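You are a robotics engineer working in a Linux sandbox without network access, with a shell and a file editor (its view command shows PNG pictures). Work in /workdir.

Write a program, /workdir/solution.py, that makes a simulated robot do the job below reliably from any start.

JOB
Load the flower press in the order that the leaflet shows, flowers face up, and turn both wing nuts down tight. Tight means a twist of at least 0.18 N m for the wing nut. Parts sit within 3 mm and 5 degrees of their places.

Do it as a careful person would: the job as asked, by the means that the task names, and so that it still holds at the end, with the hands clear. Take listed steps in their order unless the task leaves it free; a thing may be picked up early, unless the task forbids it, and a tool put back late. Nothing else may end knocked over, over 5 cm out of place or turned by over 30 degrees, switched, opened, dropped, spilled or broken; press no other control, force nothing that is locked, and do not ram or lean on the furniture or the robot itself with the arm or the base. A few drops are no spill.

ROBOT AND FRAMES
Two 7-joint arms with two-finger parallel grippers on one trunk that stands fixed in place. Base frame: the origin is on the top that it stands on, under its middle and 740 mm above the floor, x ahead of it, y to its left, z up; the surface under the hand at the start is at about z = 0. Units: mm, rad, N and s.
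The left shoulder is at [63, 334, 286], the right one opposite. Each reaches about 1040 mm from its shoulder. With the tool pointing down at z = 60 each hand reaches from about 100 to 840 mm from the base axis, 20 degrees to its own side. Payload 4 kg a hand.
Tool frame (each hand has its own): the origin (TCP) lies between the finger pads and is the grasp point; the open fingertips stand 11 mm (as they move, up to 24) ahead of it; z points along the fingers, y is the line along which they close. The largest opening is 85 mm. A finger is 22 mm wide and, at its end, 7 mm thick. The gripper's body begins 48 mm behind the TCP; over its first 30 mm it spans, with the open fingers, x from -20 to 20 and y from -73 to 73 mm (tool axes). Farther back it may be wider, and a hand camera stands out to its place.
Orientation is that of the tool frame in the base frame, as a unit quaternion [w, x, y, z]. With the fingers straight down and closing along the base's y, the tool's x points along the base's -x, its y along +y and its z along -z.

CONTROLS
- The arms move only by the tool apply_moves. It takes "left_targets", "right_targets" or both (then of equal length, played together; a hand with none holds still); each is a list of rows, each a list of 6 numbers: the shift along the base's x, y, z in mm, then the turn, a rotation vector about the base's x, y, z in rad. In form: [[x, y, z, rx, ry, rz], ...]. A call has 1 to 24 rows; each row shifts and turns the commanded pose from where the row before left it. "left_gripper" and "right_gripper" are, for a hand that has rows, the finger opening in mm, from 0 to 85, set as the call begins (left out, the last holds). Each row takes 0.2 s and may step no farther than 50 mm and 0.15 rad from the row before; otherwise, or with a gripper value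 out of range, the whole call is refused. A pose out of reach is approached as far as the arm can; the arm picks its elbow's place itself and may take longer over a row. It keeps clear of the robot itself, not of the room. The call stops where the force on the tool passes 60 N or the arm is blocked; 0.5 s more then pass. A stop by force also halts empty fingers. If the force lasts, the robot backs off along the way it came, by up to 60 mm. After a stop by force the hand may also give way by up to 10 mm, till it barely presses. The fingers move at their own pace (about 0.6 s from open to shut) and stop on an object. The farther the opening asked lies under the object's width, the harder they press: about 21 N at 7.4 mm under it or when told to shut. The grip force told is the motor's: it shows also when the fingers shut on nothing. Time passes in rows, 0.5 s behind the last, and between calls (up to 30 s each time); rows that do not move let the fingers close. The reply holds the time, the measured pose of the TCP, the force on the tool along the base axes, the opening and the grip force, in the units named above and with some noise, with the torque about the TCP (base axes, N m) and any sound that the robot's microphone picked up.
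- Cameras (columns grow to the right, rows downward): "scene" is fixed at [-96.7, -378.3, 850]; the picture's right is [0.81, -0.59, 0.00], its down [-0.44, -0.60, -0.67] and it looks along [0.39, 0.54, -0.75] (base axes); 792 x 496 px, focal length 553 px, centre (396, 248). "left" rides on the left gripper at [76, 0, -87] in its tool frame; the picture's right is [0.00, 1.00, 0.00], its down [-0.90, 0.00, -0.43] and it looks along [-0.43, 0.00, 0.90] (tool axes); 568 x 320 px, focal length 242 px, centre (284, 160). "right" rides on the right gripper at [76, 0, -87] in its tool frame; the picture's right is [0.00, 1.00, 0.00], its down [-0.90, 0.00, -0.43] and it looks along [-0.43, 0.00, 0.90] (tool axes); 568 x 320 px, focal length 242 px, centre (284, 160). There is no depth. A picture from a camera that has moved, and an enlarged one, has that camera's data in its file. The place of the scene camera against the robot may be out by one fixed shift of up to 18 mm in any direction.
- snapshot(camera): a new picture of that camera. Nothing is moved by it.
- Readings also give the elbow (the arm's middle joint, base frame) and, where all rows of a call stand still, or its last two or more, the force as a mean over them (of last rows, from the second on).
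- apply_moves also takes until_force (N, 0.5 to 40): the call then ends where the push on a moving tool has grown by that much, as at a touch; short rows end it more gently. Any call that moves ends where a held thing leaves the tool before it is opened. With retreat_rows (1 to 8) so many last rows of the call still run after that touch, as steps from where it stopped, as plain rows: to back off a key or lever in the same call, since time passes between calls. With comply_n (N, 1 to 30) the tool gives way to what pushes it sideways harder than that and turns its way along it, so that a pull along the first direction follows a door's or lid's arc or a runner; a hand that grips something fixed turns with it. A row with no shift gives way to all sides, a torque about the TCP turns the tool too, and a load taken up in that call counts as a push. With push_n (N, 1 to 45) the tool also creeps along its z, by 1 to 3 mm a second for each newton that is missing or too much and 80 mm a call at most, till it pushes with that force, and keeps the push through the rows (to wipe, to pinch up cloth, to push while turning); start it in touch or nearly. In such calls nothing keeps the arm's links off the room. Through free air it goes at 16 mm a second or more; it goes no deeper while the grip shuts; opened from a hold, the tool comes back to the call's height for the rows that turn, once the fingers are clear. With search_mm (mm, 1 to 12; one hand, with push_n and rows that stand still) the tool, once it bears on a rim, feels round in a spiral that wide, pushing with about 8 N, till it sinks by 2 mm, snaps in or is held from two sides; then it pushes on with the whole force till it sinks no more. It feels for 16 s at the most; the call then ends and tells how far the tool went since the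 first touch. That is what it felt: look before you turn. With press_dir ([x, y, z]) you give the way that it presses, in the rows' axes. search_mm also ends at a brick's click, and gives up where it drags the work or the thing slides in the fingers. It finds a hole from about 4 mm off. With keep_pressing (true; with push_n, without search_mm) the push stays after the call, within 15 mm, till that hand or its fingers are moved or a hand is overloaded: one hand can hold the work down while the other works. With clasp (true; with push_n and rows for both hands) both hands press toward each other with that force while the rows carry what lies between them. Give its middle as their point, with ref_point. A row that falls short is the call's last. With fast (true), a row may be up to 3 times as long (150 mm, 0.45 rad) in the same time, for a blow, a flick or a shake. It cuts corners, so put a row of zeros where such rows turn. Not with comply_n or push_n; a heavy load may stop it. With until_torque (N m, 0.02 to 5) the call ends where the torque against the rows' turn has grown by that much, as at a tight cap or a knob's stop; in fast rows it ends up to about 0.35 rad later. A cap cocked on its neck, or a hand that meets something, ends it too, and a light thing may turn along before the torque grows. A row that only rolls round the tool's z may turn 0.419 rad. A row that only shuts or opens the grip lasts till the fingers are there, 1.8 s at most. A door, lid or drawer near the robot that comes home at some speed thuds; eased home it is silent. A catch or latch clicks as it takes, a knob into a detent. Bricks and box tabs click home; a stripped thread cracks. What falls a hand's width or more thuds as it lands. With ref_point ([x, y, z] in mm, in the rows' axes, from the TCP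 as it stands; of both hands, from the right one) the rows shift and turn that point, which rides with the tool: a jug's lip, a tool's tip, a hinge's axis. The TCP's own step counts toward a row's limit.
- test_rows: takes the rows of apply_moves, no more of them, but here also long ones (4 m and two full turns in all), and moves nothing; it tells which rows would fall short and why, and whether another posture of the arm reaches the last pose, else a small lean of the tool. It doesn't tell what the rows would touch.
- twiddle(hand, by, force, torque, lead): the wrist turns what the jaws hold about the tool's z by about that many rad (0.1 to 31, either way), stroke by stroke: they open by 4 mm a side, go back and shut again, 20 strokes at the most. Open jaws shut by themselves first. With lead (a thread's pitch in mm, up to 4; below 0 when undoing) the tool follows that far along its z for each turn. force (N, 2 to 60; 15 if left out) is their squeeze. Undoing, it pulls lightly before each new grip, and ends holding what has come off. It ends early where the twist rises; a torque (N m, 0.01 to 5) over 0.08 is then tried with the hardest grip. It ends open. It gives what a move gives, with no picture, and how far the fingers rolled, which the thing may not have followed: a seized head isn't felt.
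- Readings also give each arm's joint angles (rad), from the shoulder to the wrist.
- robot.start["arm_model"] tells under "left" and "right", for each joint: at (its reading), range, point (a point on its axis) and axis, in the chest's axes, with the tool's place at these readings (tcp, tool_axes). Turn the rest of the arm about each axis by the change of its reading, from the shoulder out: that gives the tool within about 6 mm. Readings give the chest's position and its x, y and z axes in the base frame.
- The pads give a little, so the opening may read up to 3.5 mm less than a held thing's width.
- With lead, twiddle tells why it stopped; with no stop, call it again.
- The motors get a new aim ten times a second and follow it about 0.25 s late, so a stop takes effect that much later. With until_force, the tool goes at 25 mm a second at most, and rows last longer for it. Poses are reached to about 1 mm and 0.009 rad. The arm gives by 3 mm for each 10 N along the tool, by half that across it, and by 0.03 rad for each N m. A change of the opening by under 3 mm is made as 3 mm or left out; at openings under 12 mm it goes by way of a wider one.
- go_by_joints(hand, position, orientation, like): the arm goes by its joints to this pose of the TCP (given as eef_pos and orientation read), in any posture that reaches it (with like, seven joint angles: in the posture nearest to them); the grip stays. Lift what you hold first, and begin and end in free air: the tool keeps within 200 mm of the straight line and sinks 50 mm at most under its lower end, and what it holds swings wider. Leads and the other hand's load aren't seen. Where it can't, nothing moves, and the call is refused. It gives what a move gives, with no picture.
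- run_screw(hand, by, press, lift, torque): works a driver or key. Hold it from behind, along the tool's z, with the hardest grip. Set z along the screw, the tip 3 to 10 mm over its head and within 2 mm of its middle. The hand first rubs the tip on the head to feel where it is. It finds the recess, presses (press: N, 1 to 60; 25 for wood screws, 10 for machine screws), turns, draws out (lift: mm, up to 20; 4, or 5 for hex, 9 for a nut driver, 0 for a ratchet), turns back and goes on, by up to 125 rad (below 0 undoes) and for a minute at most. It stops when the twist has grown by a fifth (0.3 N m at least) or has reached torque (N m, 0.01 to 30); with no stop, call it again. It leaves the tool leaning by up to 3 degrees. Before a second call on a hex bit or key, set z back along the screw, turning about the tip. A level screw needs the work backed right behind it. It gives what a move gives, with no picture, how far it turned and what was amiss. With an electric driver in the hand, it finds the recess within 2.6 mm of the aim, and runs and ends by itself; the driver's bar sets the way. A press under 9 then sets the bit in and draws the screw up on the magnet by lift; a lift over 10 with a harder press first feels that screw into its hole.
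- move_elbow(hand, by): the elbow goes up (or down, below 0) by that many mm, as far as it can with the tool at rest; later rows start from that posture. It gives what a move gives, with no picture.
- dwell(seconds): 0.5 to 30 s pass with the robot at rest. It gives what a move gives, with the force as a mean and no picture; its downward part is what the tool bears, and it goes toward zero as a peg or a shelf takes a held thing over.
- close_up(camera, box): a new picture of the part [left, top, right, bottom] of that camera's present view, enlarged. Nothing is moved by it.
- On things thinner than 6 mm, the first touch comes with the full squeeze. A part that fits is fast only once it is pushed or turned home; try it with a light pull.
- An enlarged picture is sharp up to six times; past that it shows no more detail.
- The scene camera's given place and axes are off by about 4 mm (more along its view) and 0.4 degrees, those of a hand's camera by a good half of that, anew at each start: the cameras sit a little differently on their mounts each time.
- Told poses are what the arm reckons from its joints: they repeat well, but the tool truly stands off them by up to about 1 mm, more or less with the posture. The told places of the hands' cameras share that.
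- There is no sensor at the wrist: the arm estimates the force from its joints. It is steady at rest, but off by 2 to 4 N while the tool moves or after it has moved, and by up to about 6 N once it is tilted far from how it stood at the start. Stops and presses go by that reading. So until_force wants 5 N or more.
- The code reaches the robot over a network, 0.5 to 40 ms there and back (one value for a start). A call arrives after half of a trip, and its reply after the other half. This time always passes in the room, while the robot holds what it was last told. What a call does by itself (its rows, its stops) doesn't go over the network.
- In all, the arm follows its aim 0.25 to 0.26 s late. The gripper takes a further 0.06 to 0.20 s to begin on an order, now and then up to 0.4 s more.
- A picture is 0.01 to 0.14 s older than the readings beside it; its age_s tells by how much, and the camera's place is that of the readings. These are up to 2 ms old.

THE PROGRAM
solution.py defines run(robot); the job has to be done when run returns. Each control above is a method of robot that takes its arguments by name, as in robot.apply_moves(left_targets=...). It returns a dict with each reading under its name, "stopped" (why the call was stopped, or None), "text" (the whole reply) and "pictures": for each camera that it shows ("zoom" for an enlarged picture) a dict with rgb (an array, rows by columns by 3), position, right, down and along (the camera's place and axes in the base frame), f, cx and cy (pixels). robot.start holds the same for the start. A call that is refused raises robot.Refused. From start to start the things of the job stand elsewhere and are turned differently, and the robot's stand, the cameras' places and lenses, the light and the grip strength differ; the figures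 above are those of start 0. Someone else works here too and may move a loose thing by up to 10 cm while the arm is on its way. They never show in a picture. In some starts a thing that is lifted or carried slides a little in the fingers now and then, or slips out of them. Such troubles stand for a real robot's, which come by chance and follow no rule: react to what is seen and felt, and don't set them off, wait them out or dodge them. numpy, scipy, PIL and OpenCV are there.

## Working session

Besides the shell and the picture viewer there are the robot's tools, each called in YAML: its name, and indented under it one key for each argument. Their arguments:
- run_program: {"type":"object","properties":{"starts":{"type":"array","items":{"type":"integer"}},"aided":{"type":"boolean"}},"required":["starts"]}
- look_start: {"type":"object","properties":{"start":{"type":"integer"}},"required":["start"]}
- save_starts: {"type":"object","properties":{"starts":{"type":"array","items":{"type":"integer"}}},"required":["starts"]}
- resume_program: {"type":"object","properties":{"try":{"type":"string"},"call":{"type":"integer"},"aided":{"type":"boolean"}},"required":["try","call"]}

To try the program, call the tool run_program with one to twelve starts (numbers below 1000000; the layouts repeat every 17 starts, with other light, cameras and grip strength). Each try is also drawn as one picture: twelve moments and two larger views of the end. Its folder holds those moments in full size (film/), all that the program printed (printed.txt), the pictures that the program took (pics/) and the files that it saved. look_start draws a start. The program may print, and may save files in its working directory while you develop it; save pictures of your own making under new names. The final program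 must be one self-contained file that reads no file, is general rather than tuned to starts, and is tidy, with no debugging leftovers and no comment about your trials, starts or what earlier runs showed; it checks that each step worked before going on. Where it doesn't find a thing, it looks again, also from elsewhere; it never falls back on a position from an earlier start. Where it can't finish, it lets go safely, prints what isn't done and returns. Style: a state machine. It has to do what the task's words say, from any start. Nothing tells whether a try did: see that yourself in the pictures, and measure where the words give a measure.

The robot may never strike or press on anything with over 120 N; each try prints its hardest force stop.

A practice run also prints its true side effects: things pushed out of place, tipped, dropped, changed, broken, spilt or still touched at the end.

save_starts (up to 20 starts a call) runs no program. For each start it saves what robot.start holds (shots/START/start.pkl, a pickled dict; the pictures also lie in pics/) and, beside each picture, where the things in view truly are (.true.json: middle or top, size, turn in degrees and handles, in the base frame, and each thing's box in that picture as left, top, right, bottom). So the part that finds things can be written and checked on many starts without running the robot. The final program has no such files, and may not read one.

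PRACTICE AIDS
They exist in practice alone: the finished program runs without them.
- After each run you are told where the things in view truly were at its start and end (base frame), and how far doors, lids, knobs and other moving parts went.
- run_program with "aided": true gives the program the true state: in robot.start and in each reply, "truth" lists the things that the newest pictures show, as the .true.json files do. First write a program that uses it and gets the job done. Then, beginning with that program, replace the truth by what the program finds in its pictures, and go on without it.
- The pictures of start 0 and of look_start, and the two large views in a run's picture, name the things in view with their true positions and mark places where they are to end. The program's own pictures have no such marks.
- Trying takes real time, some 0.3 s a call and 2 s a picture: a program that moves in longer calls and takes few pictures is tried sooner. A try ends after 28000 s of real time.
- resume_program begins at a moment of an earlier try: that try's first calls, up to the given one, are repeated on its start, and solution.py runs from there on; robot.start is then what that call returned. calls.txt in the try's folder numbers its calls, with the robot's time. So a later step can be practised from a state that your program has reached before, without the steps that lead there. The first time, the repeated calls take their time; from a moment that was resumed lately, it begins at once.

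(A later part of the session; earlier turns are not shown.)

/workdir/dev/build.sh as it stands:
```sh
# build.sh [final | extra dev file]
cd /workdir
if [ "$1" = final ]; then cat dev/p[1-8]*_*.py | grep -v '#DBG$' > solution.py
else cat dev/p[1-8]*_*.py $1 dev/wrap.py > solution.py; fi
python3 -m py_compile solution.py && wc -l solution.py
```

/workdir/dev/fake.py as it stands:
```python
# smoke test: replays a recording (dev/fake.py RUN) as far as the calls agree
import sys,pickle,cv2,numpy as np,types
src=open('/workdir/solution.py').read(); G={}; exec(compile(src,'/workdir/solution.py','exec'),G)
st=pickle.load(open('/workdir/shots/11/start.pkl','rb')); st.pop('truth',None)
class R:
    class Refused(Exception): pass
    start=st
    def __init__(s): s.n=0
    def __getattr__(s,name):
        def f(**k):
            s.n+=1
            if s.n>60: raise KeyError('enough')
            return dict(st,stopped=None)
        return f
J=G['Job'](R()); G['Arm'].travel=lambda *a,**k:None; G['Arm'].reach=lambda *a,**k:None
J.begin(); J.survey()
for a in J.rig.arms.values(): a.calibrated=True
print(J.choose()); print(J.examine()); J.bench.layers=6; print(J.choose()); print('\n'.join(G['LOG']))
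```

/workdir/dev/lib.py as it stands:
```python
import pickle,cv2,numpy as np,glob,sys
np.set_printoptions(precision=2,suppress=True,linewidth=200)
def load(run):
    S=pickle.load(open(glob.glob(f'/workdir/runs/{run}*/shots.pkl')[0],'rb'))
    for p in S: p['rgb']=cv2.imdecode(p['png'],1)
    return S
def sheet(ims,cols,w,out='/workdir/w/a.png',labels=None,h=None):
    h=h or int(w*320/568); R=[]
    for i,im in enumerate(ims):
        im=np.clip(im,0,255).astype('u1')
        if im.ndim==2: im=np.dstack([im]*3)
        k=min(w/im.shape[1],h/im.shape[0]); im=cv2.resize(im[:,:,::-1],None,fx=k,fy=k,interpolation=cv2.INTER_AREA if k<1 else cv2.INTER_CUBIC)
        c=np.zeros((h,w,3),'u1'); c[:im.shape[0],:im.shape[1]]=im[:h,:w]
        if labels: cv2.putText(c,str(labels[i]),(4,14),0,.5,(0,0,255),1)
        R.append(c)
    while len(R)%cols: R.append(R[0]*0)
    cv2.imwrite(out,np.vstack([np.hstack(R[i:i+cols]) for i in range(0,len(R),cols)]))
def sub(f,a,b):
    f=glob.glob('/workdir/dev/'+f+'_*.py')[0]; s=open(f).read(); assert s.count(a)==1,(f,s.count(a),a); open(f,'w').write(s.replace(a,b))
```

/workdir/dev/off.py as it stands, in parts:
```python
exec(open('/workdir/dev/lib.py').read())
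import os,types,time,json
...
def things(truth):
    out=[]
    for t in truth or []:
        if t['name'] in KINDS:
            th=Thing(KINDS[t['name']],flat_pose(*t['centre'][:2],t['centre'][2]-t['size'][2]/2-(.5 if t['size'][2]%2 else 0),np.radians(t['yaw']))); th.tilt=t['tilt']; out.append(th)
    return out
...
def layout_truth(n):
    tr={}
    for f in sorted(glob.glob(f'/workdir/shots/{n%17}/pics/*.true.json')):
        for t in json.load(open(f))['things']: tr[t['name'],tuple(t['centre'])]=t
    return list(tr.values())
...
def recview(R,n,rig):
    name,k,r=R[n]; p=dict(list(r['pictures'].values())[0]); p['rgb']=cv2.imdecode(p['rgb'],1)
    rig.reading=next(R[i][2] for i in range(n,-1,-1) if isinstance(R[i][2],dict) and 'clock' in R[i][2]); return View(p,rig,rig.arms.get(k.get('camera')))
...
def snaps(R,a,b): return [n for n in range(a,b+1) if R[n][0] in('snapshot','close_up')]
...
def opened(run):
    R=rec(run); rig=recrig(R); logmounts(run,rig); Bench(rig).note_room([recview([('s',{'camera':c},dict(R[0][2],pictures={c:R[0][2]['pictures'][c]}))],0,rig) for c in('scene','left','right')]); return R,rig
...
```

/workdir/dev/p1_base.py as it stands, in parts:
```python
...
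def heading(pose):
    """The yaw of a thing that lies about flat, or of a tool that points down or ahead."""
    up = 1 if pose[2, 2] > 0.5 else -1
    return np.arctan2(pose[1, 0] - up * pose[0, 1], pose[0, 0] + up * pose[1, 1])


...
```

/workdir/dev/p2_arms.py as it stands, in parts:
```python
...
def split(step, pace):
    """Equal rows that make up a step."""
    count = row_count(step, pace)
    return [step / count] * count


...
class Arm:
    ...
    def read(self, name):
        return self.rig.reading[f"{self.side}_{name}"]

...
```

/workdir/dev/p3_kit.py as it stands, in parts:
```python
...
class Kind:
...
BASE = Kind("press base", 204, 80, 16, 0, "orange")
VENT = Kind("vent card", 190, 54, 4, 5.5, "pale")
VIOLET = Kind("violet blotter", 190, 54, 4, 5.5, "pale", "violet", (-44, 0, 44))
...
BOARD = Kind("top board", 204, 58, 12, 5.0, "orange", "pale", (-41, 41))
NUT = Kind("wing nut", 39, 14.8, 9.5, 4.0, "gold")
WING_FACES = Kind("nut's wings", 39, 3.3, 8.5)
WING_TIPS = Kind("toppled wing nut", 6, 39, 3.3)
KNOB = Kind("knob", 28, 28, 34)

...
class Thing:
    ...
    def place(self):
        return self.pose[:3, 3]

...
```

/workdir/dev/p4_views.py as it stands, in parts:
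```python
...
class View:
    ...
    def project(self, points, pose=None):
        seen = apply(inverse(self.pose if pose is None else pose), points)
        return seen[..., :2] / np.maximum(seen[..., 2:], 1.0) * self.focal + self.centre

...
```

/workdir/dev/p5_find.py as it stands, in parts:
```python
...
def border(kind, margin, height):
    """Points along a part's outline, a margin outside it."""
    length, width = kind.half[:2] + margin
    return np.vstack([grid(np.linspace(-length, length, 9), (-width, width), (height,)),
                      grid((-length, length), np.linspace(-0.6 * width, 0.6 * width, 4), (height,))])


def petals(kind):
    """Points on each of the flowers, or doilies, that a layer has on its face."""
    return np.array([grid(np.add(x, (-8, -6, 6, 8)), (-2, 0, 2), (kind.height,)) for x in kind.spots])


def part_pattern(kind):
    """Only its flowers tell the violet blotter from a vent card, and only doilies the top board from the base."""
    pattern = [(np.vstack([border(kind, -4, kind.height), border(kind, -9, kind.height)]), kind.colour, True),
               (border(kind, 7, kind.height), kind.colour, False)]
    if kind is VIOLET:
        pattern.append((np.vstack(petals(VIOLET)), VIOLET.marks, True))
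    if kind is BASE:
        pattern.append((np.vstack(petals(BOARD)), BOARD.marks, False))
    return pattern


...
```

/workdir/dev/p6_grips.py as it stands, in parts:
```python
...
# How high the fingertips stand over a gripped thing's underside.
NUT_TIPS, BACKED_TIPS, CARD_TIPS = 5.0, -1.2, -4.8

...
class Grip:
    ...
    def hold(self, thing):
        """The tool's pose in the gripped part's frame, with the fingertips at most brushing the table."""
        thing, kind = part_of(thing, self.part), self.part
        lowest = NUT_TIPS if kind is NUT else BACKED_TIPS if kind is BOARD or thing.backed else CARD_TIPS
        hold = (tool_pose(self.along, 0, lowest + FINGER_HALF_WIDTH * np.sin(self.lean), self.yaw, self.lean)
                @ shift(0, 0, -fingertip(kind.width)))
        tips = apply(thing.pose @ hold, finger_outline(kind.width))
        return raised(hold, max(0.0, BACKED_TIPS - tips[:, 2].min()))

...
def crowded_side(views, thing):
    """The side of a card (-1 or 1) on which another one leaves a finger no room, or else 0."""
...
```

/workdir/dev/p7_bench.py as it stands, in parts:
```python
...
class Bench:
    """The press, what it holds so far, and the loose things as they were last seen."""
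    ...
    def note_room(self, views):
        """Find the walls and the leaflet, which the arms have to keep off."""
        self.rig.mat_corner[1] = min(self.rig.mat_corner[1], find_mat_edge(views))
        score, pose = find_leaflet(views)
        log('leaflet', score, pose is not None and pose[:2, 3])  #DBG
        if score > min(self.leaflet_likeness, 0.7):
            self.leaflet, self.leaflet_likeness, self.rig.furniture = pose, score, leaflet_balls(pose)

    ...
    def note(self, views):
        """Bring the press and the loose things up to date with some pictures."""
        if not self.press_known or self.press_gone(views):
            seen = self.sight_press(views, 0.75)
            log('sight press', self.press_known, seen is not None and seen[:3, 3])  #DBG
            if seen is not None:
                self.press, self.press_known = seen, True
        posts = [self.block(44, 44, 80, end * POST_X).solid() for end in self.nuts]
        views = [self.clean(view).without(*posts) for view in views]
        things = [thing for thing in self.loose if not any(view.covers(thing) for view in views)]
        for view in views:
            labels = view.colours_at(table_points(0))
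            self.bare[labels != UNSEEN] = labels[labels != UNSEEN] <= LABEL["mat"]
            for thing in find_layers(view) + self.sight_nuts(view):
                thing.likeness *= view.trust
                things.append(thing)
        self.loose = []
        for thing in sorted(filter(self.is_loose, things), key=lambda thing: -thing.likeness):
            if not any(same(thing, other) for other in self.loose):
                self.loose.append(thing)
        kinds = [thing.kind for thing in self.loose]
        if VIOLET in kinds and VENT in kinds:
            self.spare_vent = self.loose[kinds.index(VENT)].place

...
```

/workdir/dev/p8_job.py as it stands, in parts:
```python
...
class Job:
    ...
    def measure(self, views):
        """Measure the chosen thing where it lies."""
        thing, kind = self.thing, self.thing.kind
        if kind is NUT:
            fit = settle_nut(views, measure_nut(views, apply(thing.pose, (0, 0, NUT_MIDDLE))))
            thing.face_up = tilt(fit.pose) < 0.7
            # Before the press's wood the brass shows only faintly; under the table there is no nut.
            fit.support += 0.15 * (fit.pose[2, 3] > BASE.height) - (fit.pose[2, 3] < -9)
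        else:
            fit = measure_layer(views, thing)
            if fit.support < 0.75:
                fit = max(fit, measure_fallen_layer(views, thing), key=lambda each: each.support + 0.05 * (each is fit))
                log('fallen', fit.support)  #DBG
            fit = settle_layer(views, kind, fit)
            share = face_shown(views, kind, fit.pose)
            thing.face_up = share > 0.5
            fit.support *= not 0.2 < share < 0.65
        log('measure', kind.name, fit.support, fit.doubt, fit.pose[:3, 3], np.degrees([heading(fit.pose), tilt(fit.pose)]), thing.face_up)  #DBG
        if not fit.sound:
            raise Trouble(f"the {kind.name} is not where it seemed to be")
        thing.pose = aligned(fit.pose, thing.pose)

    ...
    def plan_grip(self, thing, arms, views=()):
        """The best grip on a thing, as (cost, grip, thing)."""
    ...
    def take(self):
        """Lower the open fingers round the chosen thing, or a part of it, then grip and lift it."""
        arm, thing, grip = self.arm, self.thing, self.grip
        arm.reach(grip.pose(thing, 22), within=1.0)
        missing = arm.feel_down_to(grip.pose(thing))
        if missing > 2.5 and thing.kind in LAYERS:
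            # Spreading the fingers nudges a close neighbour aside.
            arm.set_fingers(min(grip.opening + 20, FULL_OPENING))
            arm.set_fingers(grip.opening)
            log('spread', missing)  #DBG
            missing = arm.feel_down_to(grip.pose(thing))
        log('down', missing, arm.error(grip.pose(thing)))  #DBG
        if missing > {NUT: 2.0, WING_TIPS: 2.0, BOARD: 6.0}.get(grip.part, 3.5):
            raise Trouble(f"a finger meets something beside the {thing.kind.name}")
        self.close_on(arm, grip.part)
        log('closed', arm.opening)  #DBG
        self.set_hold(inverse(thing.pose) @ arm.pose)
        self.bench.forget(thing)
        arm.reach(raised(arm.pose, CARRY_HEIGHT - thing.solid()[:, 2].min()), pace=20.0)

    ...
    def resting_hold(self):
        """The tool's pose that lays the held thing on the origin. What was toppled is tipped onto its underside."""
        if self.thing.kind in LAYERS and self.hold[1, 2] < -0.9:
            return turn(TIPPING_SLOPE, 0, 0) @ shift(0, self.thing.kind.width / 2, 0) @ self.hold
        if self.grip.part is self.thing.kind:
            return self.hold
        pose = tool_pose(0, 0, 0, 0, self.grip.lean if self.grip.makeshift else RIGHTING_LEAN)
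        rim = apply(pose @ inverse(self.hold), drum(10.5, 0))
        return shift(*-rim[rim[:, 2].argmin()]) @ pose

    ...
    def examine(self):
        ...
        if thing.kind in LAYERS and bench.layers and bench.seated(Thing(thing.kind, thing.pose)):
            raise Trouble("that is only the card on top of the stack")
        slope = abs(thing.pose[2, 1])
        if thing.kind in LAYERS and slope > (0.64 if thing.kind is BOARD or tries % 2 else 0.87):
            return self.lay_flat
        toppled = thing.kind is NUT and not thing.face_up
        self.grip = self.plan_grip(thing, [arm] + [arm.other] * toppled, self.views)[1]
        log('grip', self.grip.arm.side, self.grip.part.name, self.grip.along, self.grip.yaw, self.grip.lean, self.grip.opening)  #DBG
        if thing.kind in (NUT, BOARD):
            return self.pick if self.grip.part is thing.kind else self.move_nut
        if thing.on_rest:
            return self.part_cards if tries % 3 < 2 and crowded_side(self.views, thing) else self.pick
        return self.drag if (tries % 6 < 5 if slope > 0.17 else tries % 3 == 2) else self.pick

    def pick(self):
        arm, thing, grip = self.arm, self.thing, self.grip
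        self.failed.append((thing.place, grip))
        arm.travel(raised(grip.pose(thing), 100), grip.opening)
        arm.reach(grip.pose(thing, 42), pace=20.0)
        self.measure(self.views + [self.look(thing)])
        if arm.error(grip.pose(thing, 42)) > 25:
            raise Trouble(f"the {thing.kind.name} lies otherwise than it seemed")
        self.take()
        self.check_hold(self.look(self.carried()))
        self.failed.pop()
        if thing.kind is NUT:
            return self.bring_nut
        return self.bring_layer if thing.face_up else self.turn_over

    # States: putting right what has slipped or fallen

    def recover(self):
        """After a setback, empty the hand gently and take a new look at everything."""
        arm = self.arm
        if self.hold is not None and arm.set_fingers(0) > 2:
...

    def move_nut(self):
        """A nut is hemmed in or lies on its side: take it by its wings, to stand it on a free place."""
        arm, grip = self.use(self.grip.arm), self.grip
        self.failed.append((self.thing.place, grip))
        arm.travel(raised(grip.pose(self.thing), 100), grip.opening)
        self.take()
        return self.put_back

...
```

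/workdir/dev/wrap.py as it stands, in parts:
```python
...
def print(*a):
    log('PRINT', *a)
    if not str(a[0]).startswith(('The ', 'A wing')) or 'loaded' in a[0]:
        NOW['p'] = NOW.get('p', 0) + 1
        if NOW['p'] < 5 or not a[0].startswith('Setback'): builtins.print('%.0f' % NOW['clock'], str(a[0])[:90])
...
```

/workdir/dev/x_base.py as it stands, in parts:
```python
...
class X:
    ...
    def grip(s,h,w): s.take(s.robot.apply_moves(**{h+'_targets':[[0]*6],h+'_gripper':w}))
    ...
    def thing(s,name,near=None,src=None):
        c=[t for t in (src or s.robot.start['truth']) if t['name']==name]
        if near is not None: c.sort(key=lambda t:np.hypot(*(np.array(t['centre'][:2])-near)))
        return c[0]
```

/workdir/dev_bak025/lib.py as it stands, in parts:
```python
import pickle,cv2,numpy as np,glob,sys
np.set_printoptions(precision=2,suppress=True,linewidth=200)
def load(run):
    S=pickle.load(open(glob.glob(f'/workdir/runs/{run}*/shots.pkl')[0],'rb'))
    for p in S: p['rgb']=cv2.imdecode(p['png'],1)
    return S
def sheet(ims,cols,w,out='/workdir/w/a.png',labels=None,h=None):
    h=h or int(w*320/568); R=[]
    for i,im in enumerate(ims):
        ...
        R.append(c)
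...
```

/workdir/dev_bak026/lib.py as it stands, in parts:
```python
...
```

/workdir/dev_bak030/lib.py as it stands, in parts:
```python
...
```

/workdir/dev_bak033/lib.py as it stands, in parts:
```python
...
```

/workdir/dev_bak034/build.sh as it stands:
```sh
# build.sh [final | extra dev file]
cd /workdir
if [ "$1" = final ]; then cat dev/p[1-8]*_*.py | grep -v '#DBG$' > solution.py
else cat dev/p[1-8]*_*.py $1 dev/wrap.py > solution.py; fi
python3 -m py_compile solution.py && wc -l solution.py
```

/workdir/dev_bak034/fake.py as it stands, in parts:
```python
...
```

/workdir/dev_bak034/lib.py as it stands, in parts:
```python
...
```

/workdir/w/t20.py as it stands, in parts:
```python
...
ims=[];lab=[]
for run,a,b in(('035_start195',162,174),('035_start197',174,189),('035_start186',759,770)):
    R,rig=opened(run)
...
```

View /workdir/w/a.png

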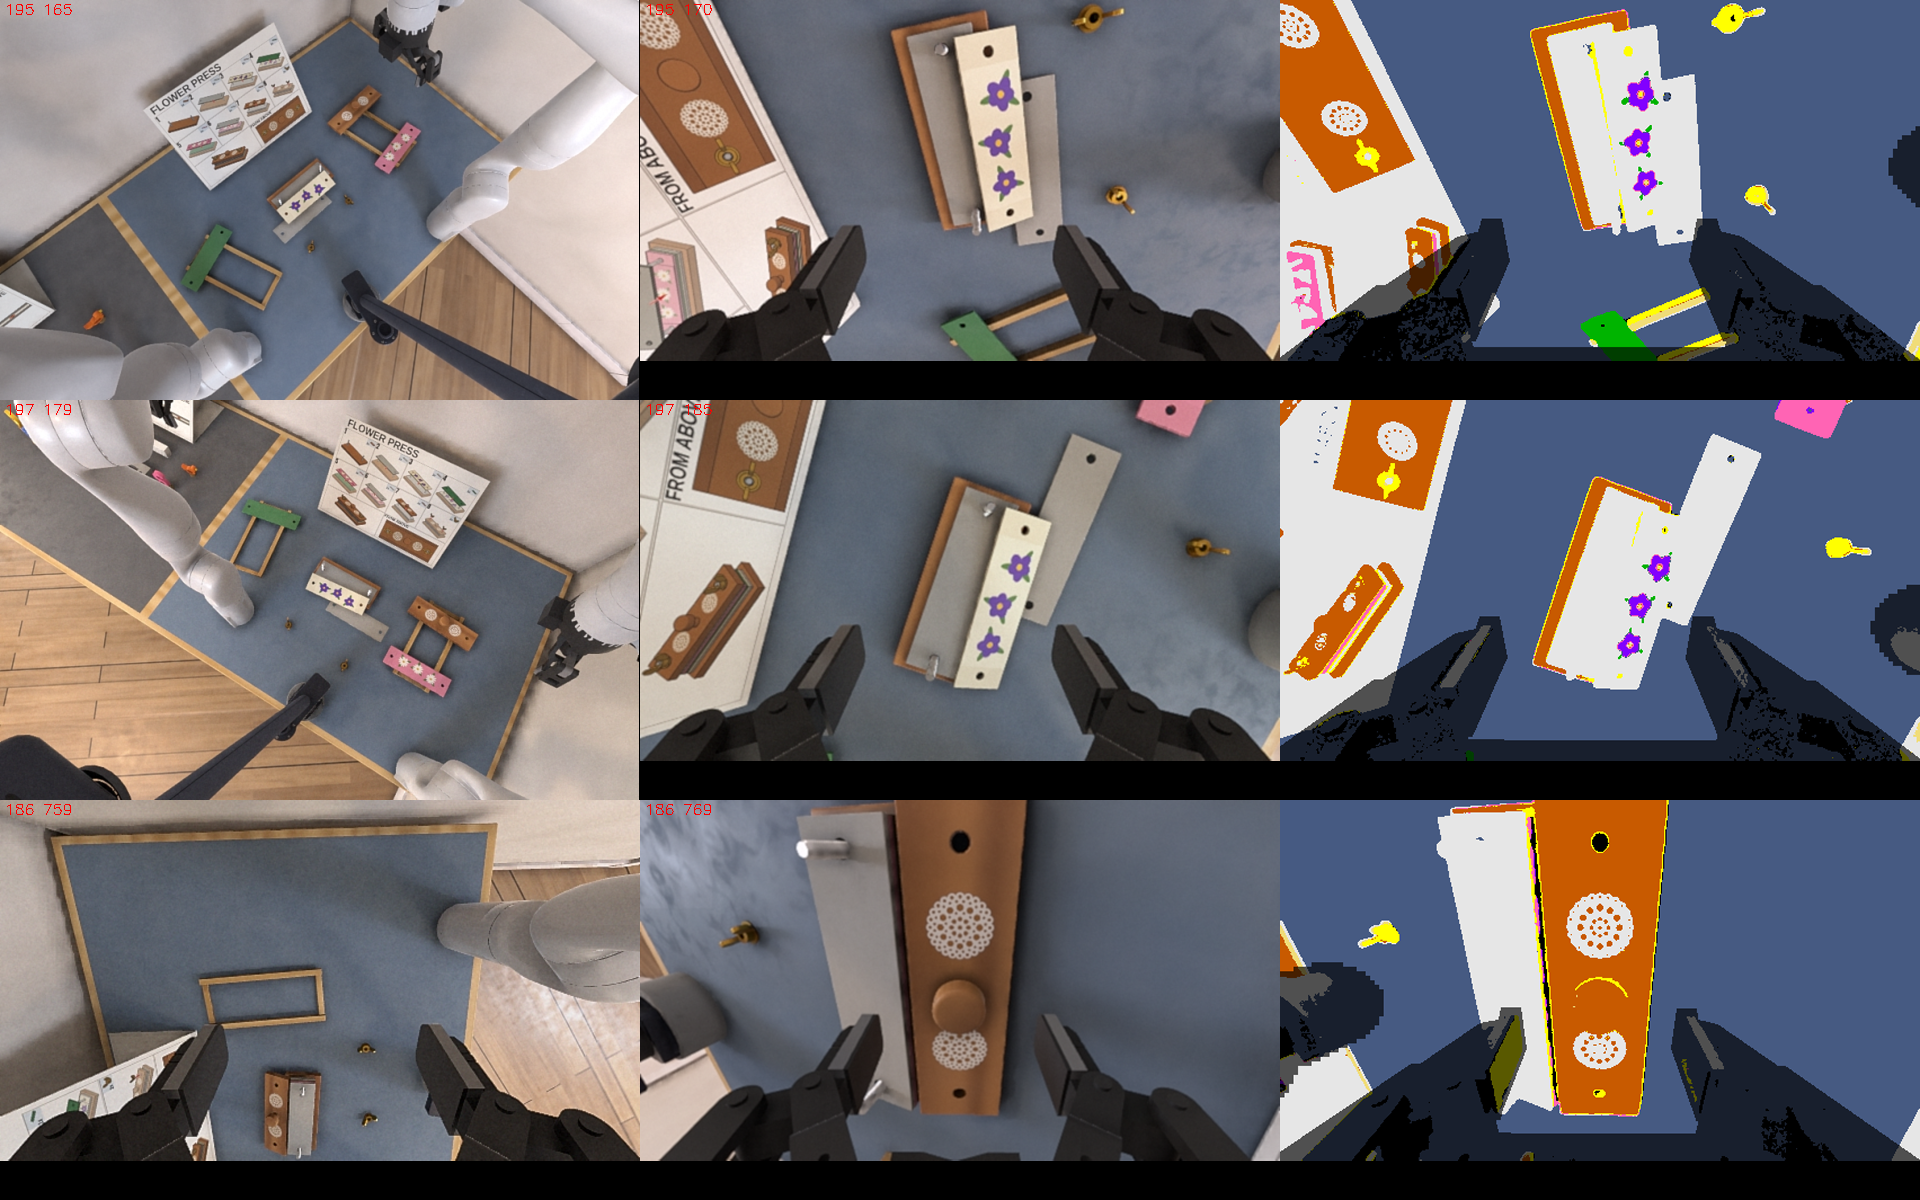

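```bash
cd /workdir; cat w/t10.py; python3 - <<'E'
exec(open('/workdir/dev/off.py').read())
print([t for t in layout_truth(0) if 'top' in t['name']][:1])
R,rig=opened('035_start186')
ims=[]
for n in (764,766):
    v=recview(R,n,rig); p=v.project(np.array([[362,148,30.]]))[0].astype(int); ims.append(v.rgb[max(p[1]-60,0):p[1]+60,max(p[0]-100,0):p[0]+100])
im=cv2.imread('/workdir/start0/pics/000_scene.png')[:,:,::-1]
R,rig=opened('035_start193')
for n in snaps(R,615,628)[-3:]:
    v=recview(R,n,rig); p=v.project(np.array([[272,73,30.]]))[0].astype(int); ims.append(v.rgb[max(p[1]-60,0):p[1]+60,max(p[0]-100,0):p[0]+100])
sheet(ims,3,600,h=360)
E
```

```text
import sys
src=open('/workdir/dev/off.py').read().replace("/workdir/dev/p[1-8]","/workdir/"+sys.argv[1]+"/p[1-8]"); exec(src)
from multiprocessing import Pool
def one(d):
    run=d.split('/')[1]; R=rec(run); rig=recrig(R); b=Bench(rig)
    b.note_room([recview([('s',{'camera':c},dict(R[0][2],pictures={c:R[0][2]['pictures'][c]}))],0,rig) for c in('scene','left','right')])
    V=[recview(R,n,rig) for n in snaps(R,1,len(R)-1)[:3]]; b.note_room(V); b.note(V)
    return run[-3:]+' leaf %.2f '%b.leaflet_likeness+str(b.press[:2,3].round() if b.press is not None else None)+' '+' '.join('%.2f%s'%(t.likeness,'' if t.face_up else 'd') for t in b.loose if t.kind is BOARD)
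with Pool(8) as p: print('\n'.join(p.map(one,sorted(glob.glob('runs/032_start*'))+sorted(glob.glob('runs/030_start*')))))
[{'name': 'top board', 'centre': [477.0, -197.0, 26.0], 'size': [204.0, 58.0, 34.0], 'yaw': -87.0, 'tilt': 5, 'foot_top_z': [0.0, 51.0], 'box': [551, 309, 602, 359]}]
```

View /workdir/w/a.png

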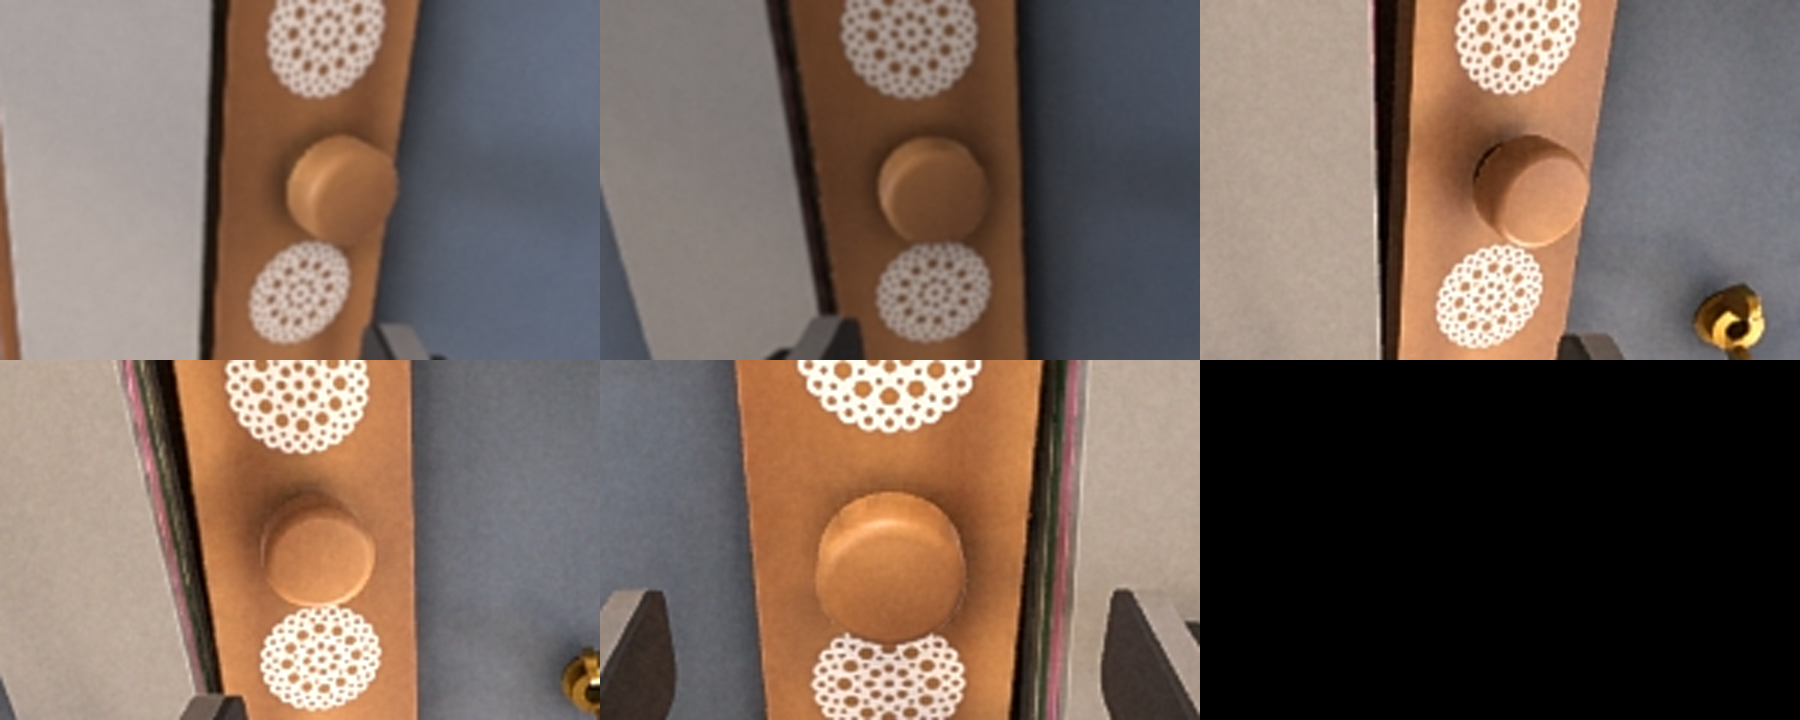

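```bash
cd /workdir; cp -r dev dev_bak035; cat > w/e1.py <<'E'
exec(open('/workdir/dev/lib.py').read())
sub('p3','KNOB = Kind("knob", 28, 28, 34)','KNOB = Kind("knob", 26, 26, 34, 0, "orange")')
sub('p6','NUT_TIPS, BACKED_TIPS, CARD_TIPS = 5.0, -1.2, -4.8','NUT_TIPS, KNOB_TIPS, BACKED_TIPS, CARD_TIPS = 5.0, 16.0, -1.2, -4.8')
sub('p6','''        lowest = NUT_TIPS if kind is NUT else BACKED_TIPS if kind is BOARD or thing.backed else CARD_TIPS
''','''        usual = BACKED_TIPS if thing.backed else CARD_TIPS
        lowest = {NUT: NUT_TIPS, KNOB: KNOB_TIPS, BOARD: BACKED_TIPS}.get(kind, usual)
''')
sub('p8','{NUT: 2.0, WING_TIPS: 2.0, BOARD: 6.0}','{NUT: 2.0, WING_TIPS: 2.0, BOARD: 6.0, KNOB: 6.0}')
sub('p8','''        if self.grip.part is self.thing.kind:
            return self.hold
''','''        if self.grip.part not in (WING_FACES, WING_TIPS):
            return self.hold
''')
sub('p8','''        if thing.kind in (NUT, BOARD):
            return self.pick if self.grip.part is thing.kind else self.move_nut
        if thing.on_rest:
            return self.part_cards if tries % 3 < 2 and crowded_side(self.views, thing) else self.pick
        return self.drag if (tries % 6 < 5 if slope > 0.17 else tries % 3 == 2) else self.pick
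''','''        if thing.kind is NUT:
            return self.pick if self.grip.part is NUT else self.move_aside
        awkward = not thing.on_rest and (tries % 6 < 5 if slope > 0.17 else tries % 3 == 2)
        if thing.kind is BOARD:
            return self.move_board if awkward and thing.face_up else self.pick
        if thing.on_rest and tries % 3 < 2 and crowded_side(self.views, thing):
            return self.part_cards
        return self.drag if awkward else self.pick
''')
sub('p8','''    def move_nut(self):
        """A nut is hemmed in or lies on its side: take it by its wings, to stand it on a free place."""
''','''    def move_board(self):
        """The top board leans on something, or is hemmed in, so only its knob can be gripped."""
        self.grip = self.plan_grip(Thing(KNOB, self.thing.pose), self.rig.arms.values())[1]
        return self.move_aside

    def move_aside(self):
        """Take a nut by its wings, or the top board by its knob, to set it upright on a free place."""
''')
sub('p8','''            fit.support *= not 0.2 < share < 0.65
''','''            # Beside the base the top board's edge shows only faintly, but its doilies bear the pose out.
            fit.support = 0.0 if 0.2 < share < 0.65 else fit.support + 0.1 * (kind is BOARD and thing.face_up)
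''')
sub('p5','''    pattern = [(np.vstack([border(kind, -4, kind.height), border(kind, -9, kind.height)]), kind.colour, True),
               (border(kind, 7, kind.height), kind.colour, False)]
    if kind is VIOLET:
        pattern.append((np.vstack(petals(VIOLET)), VIOLET.marks, True))
    if kind is BASE:
        pattern.append((np.vstack(petals(BOARD)), BOARD.marks, False))
    return pattern
''','''    face = np.vstack([border(kind, -4, kind.height), border(kind, -9, kind.height)]), kind.colour, True
    if kind is VIOLET:
        return [face, (np.vstack(petals(VIOLET)), VIOLET.marks, True)]
    bare = [(np.vstack(petals(BOARD)), BOARD.marks, False)] * (kind is BASE)
    return [face, (border(kind, 7, kind.height), kind.colour, False)] + bare
''')
E
python3 w/e1.py; grep -n "move_nut\|KNOB" dev/p*.py dev/*.py | cut -c1-150 | sort -u
cat > w/t21.py <<'E'
import sys
src=open('/workdir/dev/off.py').read().replace("/workdir/dev/p[1-8]","/workdir/"+sys.argv[1]+"/p[1-8]"); exec(src)
from multiprocessing import Pool
def one(a):
    run,lo=a; R,rig=opened(run); b=Bench(rig)
    b.note_room([recview([('s',{'camera':c},dict(R[0][2],pictures={c:R[0][2]['pictures'][c]}))],0,rig) for c in('scene','left','right')])
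    V=[recview(R,n,rig) for n in snaps(R,lo,len(R)-1)[:3]]; b.note_room(V); b.note(V)
    return run[-3:]+' '+' '.join('%s%.2f%s%s y%.0f'%(t.kind.name[:2],t.likeness,'' if t.face_up else 'd',t.place[:2].round().astype(int),np.degrees(heading(t.pose))) for t in b.loose if t.kind in (VIOLET,VENT))
J=[(d.split('/')[1],1) for d in sorted(glob.glob('runs/032_start*'))+sorted(glob.glob('runs/030_start*'))]+[('035_start195',162),('035_start197',174)]
with Pool(8) as p: print('\n'.join(p.map(one,J)))
E
python3 w/t21.py dev_bak035 > w/o1.txt; python3 w/t21.py dev > w/o2.txt; paste -d'\n' w/o1.txt w/o2.txt
```

```text
dev/p3_kit.py:32:KNOB = Kind("knob", 26, 26, 34, 0, "orange")
dev/p6_grips.py:11:NUT_TIPS, KNOB_TIPS, BACKED_TIPS, CARD_TIPS = 5.0, 16.0, -1.2, -4.8
dev/p6_grips.py:49:        lowest = {NUT: NUT_TIPS, KNOB: KNOB_TIPS, BOARD: BACKED_TIPS}.get(kind, usual)
dev/p7_bench.py:58:        knobs = [Thing(KNOB, other.pose) for other in others if other.kind is BOARD]
dev/p7_bench.py:61:        knobs += [Thing(KNOB, self.top_layer.pose)] * (self.top is BOARD)
dev/p8_job.py:11:BESIDE_KNOB, TIPPING_SLOPE = 30.0, 1.05
dev/p8_job.py:138:        if missing > {NUT: 2.0, WING_TIPS: 2.0, BOARD: 6.0, KNOB: 6.0}.get(grip.part, 3.5):
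dev/p8_job.py:165:        on_edge = np.array([BESIDE_KNOB, layer.kind.width / 2, layer.kind.height / 2])
dev/p8_job.py:453:        self.grip = self.plan_grip(Thing(KNOB, self.thing.pose), self.rig.arms.values())[1]
163 ve1.00[277 448] y111 ve1.00[ 357 -161] y101 vi0.83[204 414] y110
163 ve1.00[277 448] y111 ve1.00[ 357 -161] y101 vi0.85[202 415] y109
164 ve1.00[293 261] y117 ve1.00[ 406 -274] y104 vi0.85[219 227] y116
164 ve1.00[293 261] y117 ve1.00[ 406 -274] y104 vi0.93[212 219] y112
165 ve1.00[270 413] y108 ve1.00[ 450 -143] y91 vi0.94[186 384] y107
165 ve1.00[270 413] y108 vi1.00[186 384] y108 ve1.00[ 450 -143] y91
166 ve1.00[317 381] y90 ve1.00[ 252 -215] y95 vi0.97[229 380] y89 ve0.75[559 338] y14
166 ve1.00[317 381] y90 vi1.00[228 380] y88 ve1.00[ 252 -215] y95 ve0.75[559 338] y14
167 ve1.00[277 448] y108 ve1.00[ 309 -156] y108 vi0.91[191 420] y107
167 ve1.00[277 448] y108 ve1.00[ 309 -156] y108 vi0.97[190 420] y106
168 ve1.00[288 426] y123 ve1.00[ 372 -157] y79 vi0.90[211 378] y121
168 ve1.00[288 426] y123 ve1.00[ 372 -157] y79 vi0.95[213 377] y120
169 ve1.00[311 438] y94 ve1.00[ 423 -120] y105 vi0.95[224 431] y92
169 ve1.00[311 438] y94 ve1.00[ 423 -120] y105 vi0.98[222 432] y91
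170 ve1.00[251 435] y123 ve1.00[ 383 -128] y113 vi0.96[175 387] y119
170 ve1.00[251 435] y123 ve1.00[ 383 -128] y113 vi0.94[176 387] y120
171 ve1.00[316 390] y102 ve1.00[ 428 -190] y98 vi0.98[233 369] y100 ve0.42[ 356 -178] y7
171 ve1.00[316 390] y102 ve1.00[ 428 -190] y98 vi0.96[232 370] y100 ve0.42[ 356 -178] y7
172 ve1.00[264 441] y118 ve1.00[ 424 -114] y96 vi0.83[173 406] y115 ve0.56[ 275 -107] y22
172 ve1.00[264 441] y118 ve1.00[ 424 -114] y96 vi0.89[184 400] y115 ve0.56[ 275 -107] y22
173 ve1.00[307 382] y95 ve1.00[ 446 -204] y87 vi0.93[220 373] y93
173 ve1.00[307 382] y95 vi1.00[219 372] y95 ve1.00[ 446 -204] y87
174 ve1.00[251 241] y120 ve1.00[ 425 -335] y120 vi0.98[175 194] y118
174 ve1.00[251 241] y120 ve1.00[ 425 -335] y120 vi0.98[175 194] y117
151 ve1.00[290 425] y123 ve1.00[ 374 -155] y79 vi0.85[218 384] y122
151 ve1.00[290 425] y123 ve1.00[ 374 -155] y79 vi0.85[218 384] y122
152 ve1.00[310 437] y94 ve1.00[ 428 -118] y104 vi0.93[222 431] y93
152 ve1.00[310 437] y94 ve1.00[ 428 -118] y104 vi0.97[222 431] y93
153 ve1.00[249 435] y122 ve1.00[ 383 -128] y113 vi0.85[171 386] y118
153 ve1.00[249 435] y122 ve1.00[ 383 -128] y113 vi0.92[172 387] y118
154 ve1.00[318 388] y102 ve1.00[ 428 -190] y98 vi0.93[232 370] y101
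154 ve1.00[318 388] y102 ve1.00[ 428 -190] y98 vi0.98[230 370] y101
155 ve1.00[265 443] y118 ve1.00[ 425 -113] y96 vi0.98[186 401] y117
155 ve1.00[265 443] y118 vi1.00[187 401] y117 ve1.00[ 425 -113] y96
156 ve1.00[308 381] y95 ve1.00[ 446 -204] y87 vi0.89[217 373] y96
156 ve1.00[308 381] y95 ve1.00[ 446 -204] y87 vi0.94[219 373] y94
157 ve1.00[254 238] y120 ve1.00[ 423 -334] y120 vi0.89[176 191] y118
157 ve1.00[254 238] y120 ve1.00[ 423 -334] y120 vi0.92[176 192] y117
158 ve1.00[285 453] y88 ve1.00[ 401 -138] y96 vi0.96[198 455] y87 ve0.61[364 350] y40
158 ve1.00[285 453] y88 vi1.00[196 456] y86 ve1.00[ 401 -138] y96 ve0.61[364 350] y40
159 ve1.00[333 389] y100 ve1.00[ 255 -182] y101 vi0.93[248 374] y99
159 ve1.00[333 389] y100 ve1.00[ 255 -182] y101 vi0.95[247 374] y97
160 ve1.00[340 384] y114 ve1.00[ 355 -240] y104 vi0.83[256 350] y114
160 ve1.00[340 384] y114 ve1.00[ 355 -240] y104 vi0.88[256 347] y108
161 ve1.00[257 258] y122 ve1.00[ 415 -332] y111 vi0.85[185 219] y122
161 ve1.00[257 258] y122 ve1.00[ 415 -332] y111 vi0.85[184 219] y121
162 ve1.00[321 382] y113 ve1.00[ 406 -208] y105 vi0.85[246 346] y112
162 ve1.00[321 382] y113 ve1.00[ 406 -208] y105 vi0.85[246 346] y112
195 ve0.89[294  17] y99 ve0.83[373 -33] y100
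195 vi0.97[340 -23] y99
197 ve0.87[284  42] y99 ve0.83[339 152] y100
197 vi0.89[293 136] y99 ve0.83[339 152] y100 ve0.57[294   0] y102
```

```bash
cd /workdir; cat > w/e2.py <<'E'
exec(open('/workdir/dev/lib.py').read())
sub('p5','''    if kind is VIOLET:
        return [face, (np.vstack(petals(VIOLET)), VIOLET.marks, True)]
    bare = [(np.vstack(petals(BOARD)), BOARD.marks, False)] * (kind is BASE)
    return [face, (border(kind, 7, kind.height), kind.colour, False)] + bare
''','''    around = border(kind, 7, kind.height)
    if kind is VIOLET:
        # The flowers also make up for pale neighbours.
        flowers = np.vstack(petals(VIOLET))
        return [face, (flowers, kind.marks, True), (np.vstack([around, flowers, flowers]), kind.colour, False)]
    return [face, (around, kind.colour, False)] + [(np.vstack(petals(BOARD)), BOARD.marks, False)] * (kind is BASE)
''')
sub('p7','''        for thing in sorted(filter(self.is_loose, things), key=lambda thing: -thing.likeness):
''','''        things.sort(key=lambda thing: -thing.likeness * (1.7 if thing.kind is VIOLET else 1.0))
        for thing in filter(self.is_loose, things):
''')
E
python3 w/e2.py; python3 w/t21.py dev > w/o2.txt; paste -d'\n' w/o1.txt w/o2.txt
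```

```text
163 ve1.00[277 448] y111 ve1.00[ 357 -161] y101 vi0.83[204 414] y110
163 vi0.84[203 415] y110 ve1.00[277 448] y111 ve1.00[ 357 -161] y101
164 ve1.00[293 261] y117 ve1.00[ 406 -274] y104 vi0.85[219 227] y116
164 vi0.92[212 220] y112 ve1.00[293 261] y117 ve1.00[ 406 -274] y104
165 ve1.00[270 413] y108 ve1.00[ 450 -143] y91 vi0.94[186 384] y107
165 vi0.98[186 384] y108 ve1.00[270 413] y108 ve1.00[ 450 -143] y91
166 ve1.00[317 381] y90 ve1.00[ 252 -215] y95 vi0.97[229 380] y89 ve0.75[559 338] y14
166 vi0.98[229 380] y88 ve1.00[317 381] y90 ve1.00[ 252 -215] y95 ve0.75[559 338] y14
167 ve1.00[277 448] y108 ve1.00[ 309 -156] y108 vi0.91[191 420] y107
167 vi0.95[191 420] y106 ve1.00[277 448] y108 ve1.00[ 309 -156] y108
168 ve1.00[288 426] y123 ve1.00[ 372 -157] y79 vi0.90[211 378] y121
168 vi0.93[213 378] y120 ve1.00[288 426] y123 ve1.00[ 372 -157] y79
169 ve1.00[311 438] y94 ve1.00[ 423 -120] y105 vi0.95[224 431] y92
169 vi0.96[223 431] y92 ve1.00[311 438] y94 ve1.00[ 423 -120] y105
170 ve1.00[251 435] y123 ve1.00[ 383 -128] y113 vi0.96[175 387] y119
170 vi0.96[175 387] y119 ve1.00[251 435] y123 ve1.00[ 383 -128] y113
171 ve1.00[316 390] y102 ve1.00[ 428 -190] y98 vi0.98[233 369] y100 ve0.42[ 356 -178] y7
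171 vi0.98[232 370] y100 ve1.00[316 390] y102 ve1.00[ 428 -190] y98 ve0.42[ 356 -178] y7
172 ve1.00[264 441] y118 ve1.00[ 424 -114] y96 vi0.83[173 406] y115 ve0.56[ 275 -107] y22
172 vi0.87[185 400] y116 ve1.00[264 441] y118 ve1.00[ 424 -114] y96 ve0.56[ 275 -107] y22
173 ve1.00[307 382] y95 ve1.00[ 446 -204] y87 vi0.93[220 373] y93
173 vi0.98[220 372] y93 ve1.00[307 382] y95 ve1.00[ 446 -204] y87
174 ve1.00[251 241] y120 ve1.00[ 425 -335] y120 vi0.98[175 194] y118
174 vi0.98[175 194] y117 ve1.00[251 241] y120 ve1.00[ 425 -335] y120
151 ve1.00[290 425] y123 ve1.00[ 374 -155] y79 vi0.85[218 384] y122
151 vi0.85[218 384] y122 ve1.00[290 425] y123 ve1.00[ 374 -155] y79
152 ve1.00[310 437] y94 ve1.00[ 428 -118] y104 vi0.93[222 431] y93
152 vi0.95[223 431] y92 ve1.00[310 437] y94 ve1.00[ 428 -118] y104
153 ve1.00[249 435] y122 ve1.00[ 383 -128] y113 vi0.85[171 386] y118
153 vi0.90[171 386] y118 ve1.00[249 435] y122 ve1.00[ 383 -128] y113
154 ve1.00[318 388] y102 ve1.00[ 428 -190] y98 vi0.93[232 370] y101
154 vi0.95[233 370] y100 ve1.00[318 388] y102 ve1.00[ 428 -190] y98
155 ve1.00[265 443] y118 ve1.00[ 425 -113] y96 vi0.98[186 401] y117
155 vi1.00[186 401] y117 ve1.00[265 443] y118 ve1.00[ 425 -113] y96
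156 ve1.00[308 381] y95 ve1.00[ 446 -204] y87 vi0.89[217 373] y96
156 vi0.93[219 373] y93 ve1.00[308 381] y95 ve1.00[ 446 -204] y87
157 ve1.00[254 238] y120 ve1.00[ 423 -334] y120 vi0.89[176 191] y118
157 vi0.95[176 191] y118 ve1.00[254 238] y120 ve1.00[ 423 -334] y120
158 ve1.00[285 453] y88 ve1.00[ 401 -138] y96 vi0.96[198 455] y87 ve0.61[364 350] y40
158 vi0.99[198 455] y86 ve1.00[285 453] y88 ve1.00[ 401 -138] y96 ve0.61[364 350] y40
159 ve1.00[333 389] y100 ve1.00[ 255 -182] y101 vi0.93[248 374] y99
159 vi0.94[246 373] y97 ve1.00[333 389] y100 ve1.00[ 255 -182] y101
160 ve1.00[340 384] y114 ve1.00[ 355 -240] y104 vi0.83[256 350] y114
160 vi0.83[256 350] y114 ve1.00[340 384] y114 ve1.00[ 355 -240] y104
161 ve1.00[257 258] y122 ve1.00[ 415 -332] y111 vi0.85[185 219] y122
161 vi0.85[184 219] y121 ve1.00[257 258] y122 ve1.00[ 415 -332] y111
162 ve1.00[321 382] y113 ve1.00[ 406 -208] y105 vi0.85[246 346] y112
162 vi0.85[246 346] y112 ve1.00[321 382] y113 ve1.00[ 406 -208] y105
195 ve0.89[294  17] y99 ve0.83[373 -33] y100
195 vi0.78[340 -23] y99
197 ve0.87[284  42] y99 ve0.83[339 152] y100
197 vi0.74[293 137] y103 ve0.83[339 152] y100 ve0.57[294   0] y102
```

```bash
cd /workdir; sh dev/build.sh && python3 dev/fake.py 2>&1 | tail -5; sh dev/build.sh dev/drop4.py
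```

```text
2347 solution.py
   0    0 survey [304.13 -18.46   0.  ] ('viol', [209.0, 219.0], 0.83, True) ('felt', [375.0, 295.0], 1.0, True) ('top ', [495.0, -245.0], 1.0, True) ('vent', [409.0, -274.0], 1.0, True) ('dais', [324.0, -295.0], 1.0, True) ('vent', [290.0, 258.0], 0.85, True) ('wing', [168.0, 122.0], 0.85, True) ('wing', [149.0, -73.0], 0.85, True)
   0    0 choose vent card [ 408.6  -274.27   10.  ] True 0.51 right vent card 0 0 0 68
   0    0 measure vent card 0.99 0.41 [ 408.43 -273.77   12.  ] [103.65   0.  ] True
   0    0 grip right vent card 0 0 0 68
   0    0 choose wing nut [167.69 121.83   0.  ] True 0.85 right wing nut 0 2.75 0 40
2376 solution.py
```

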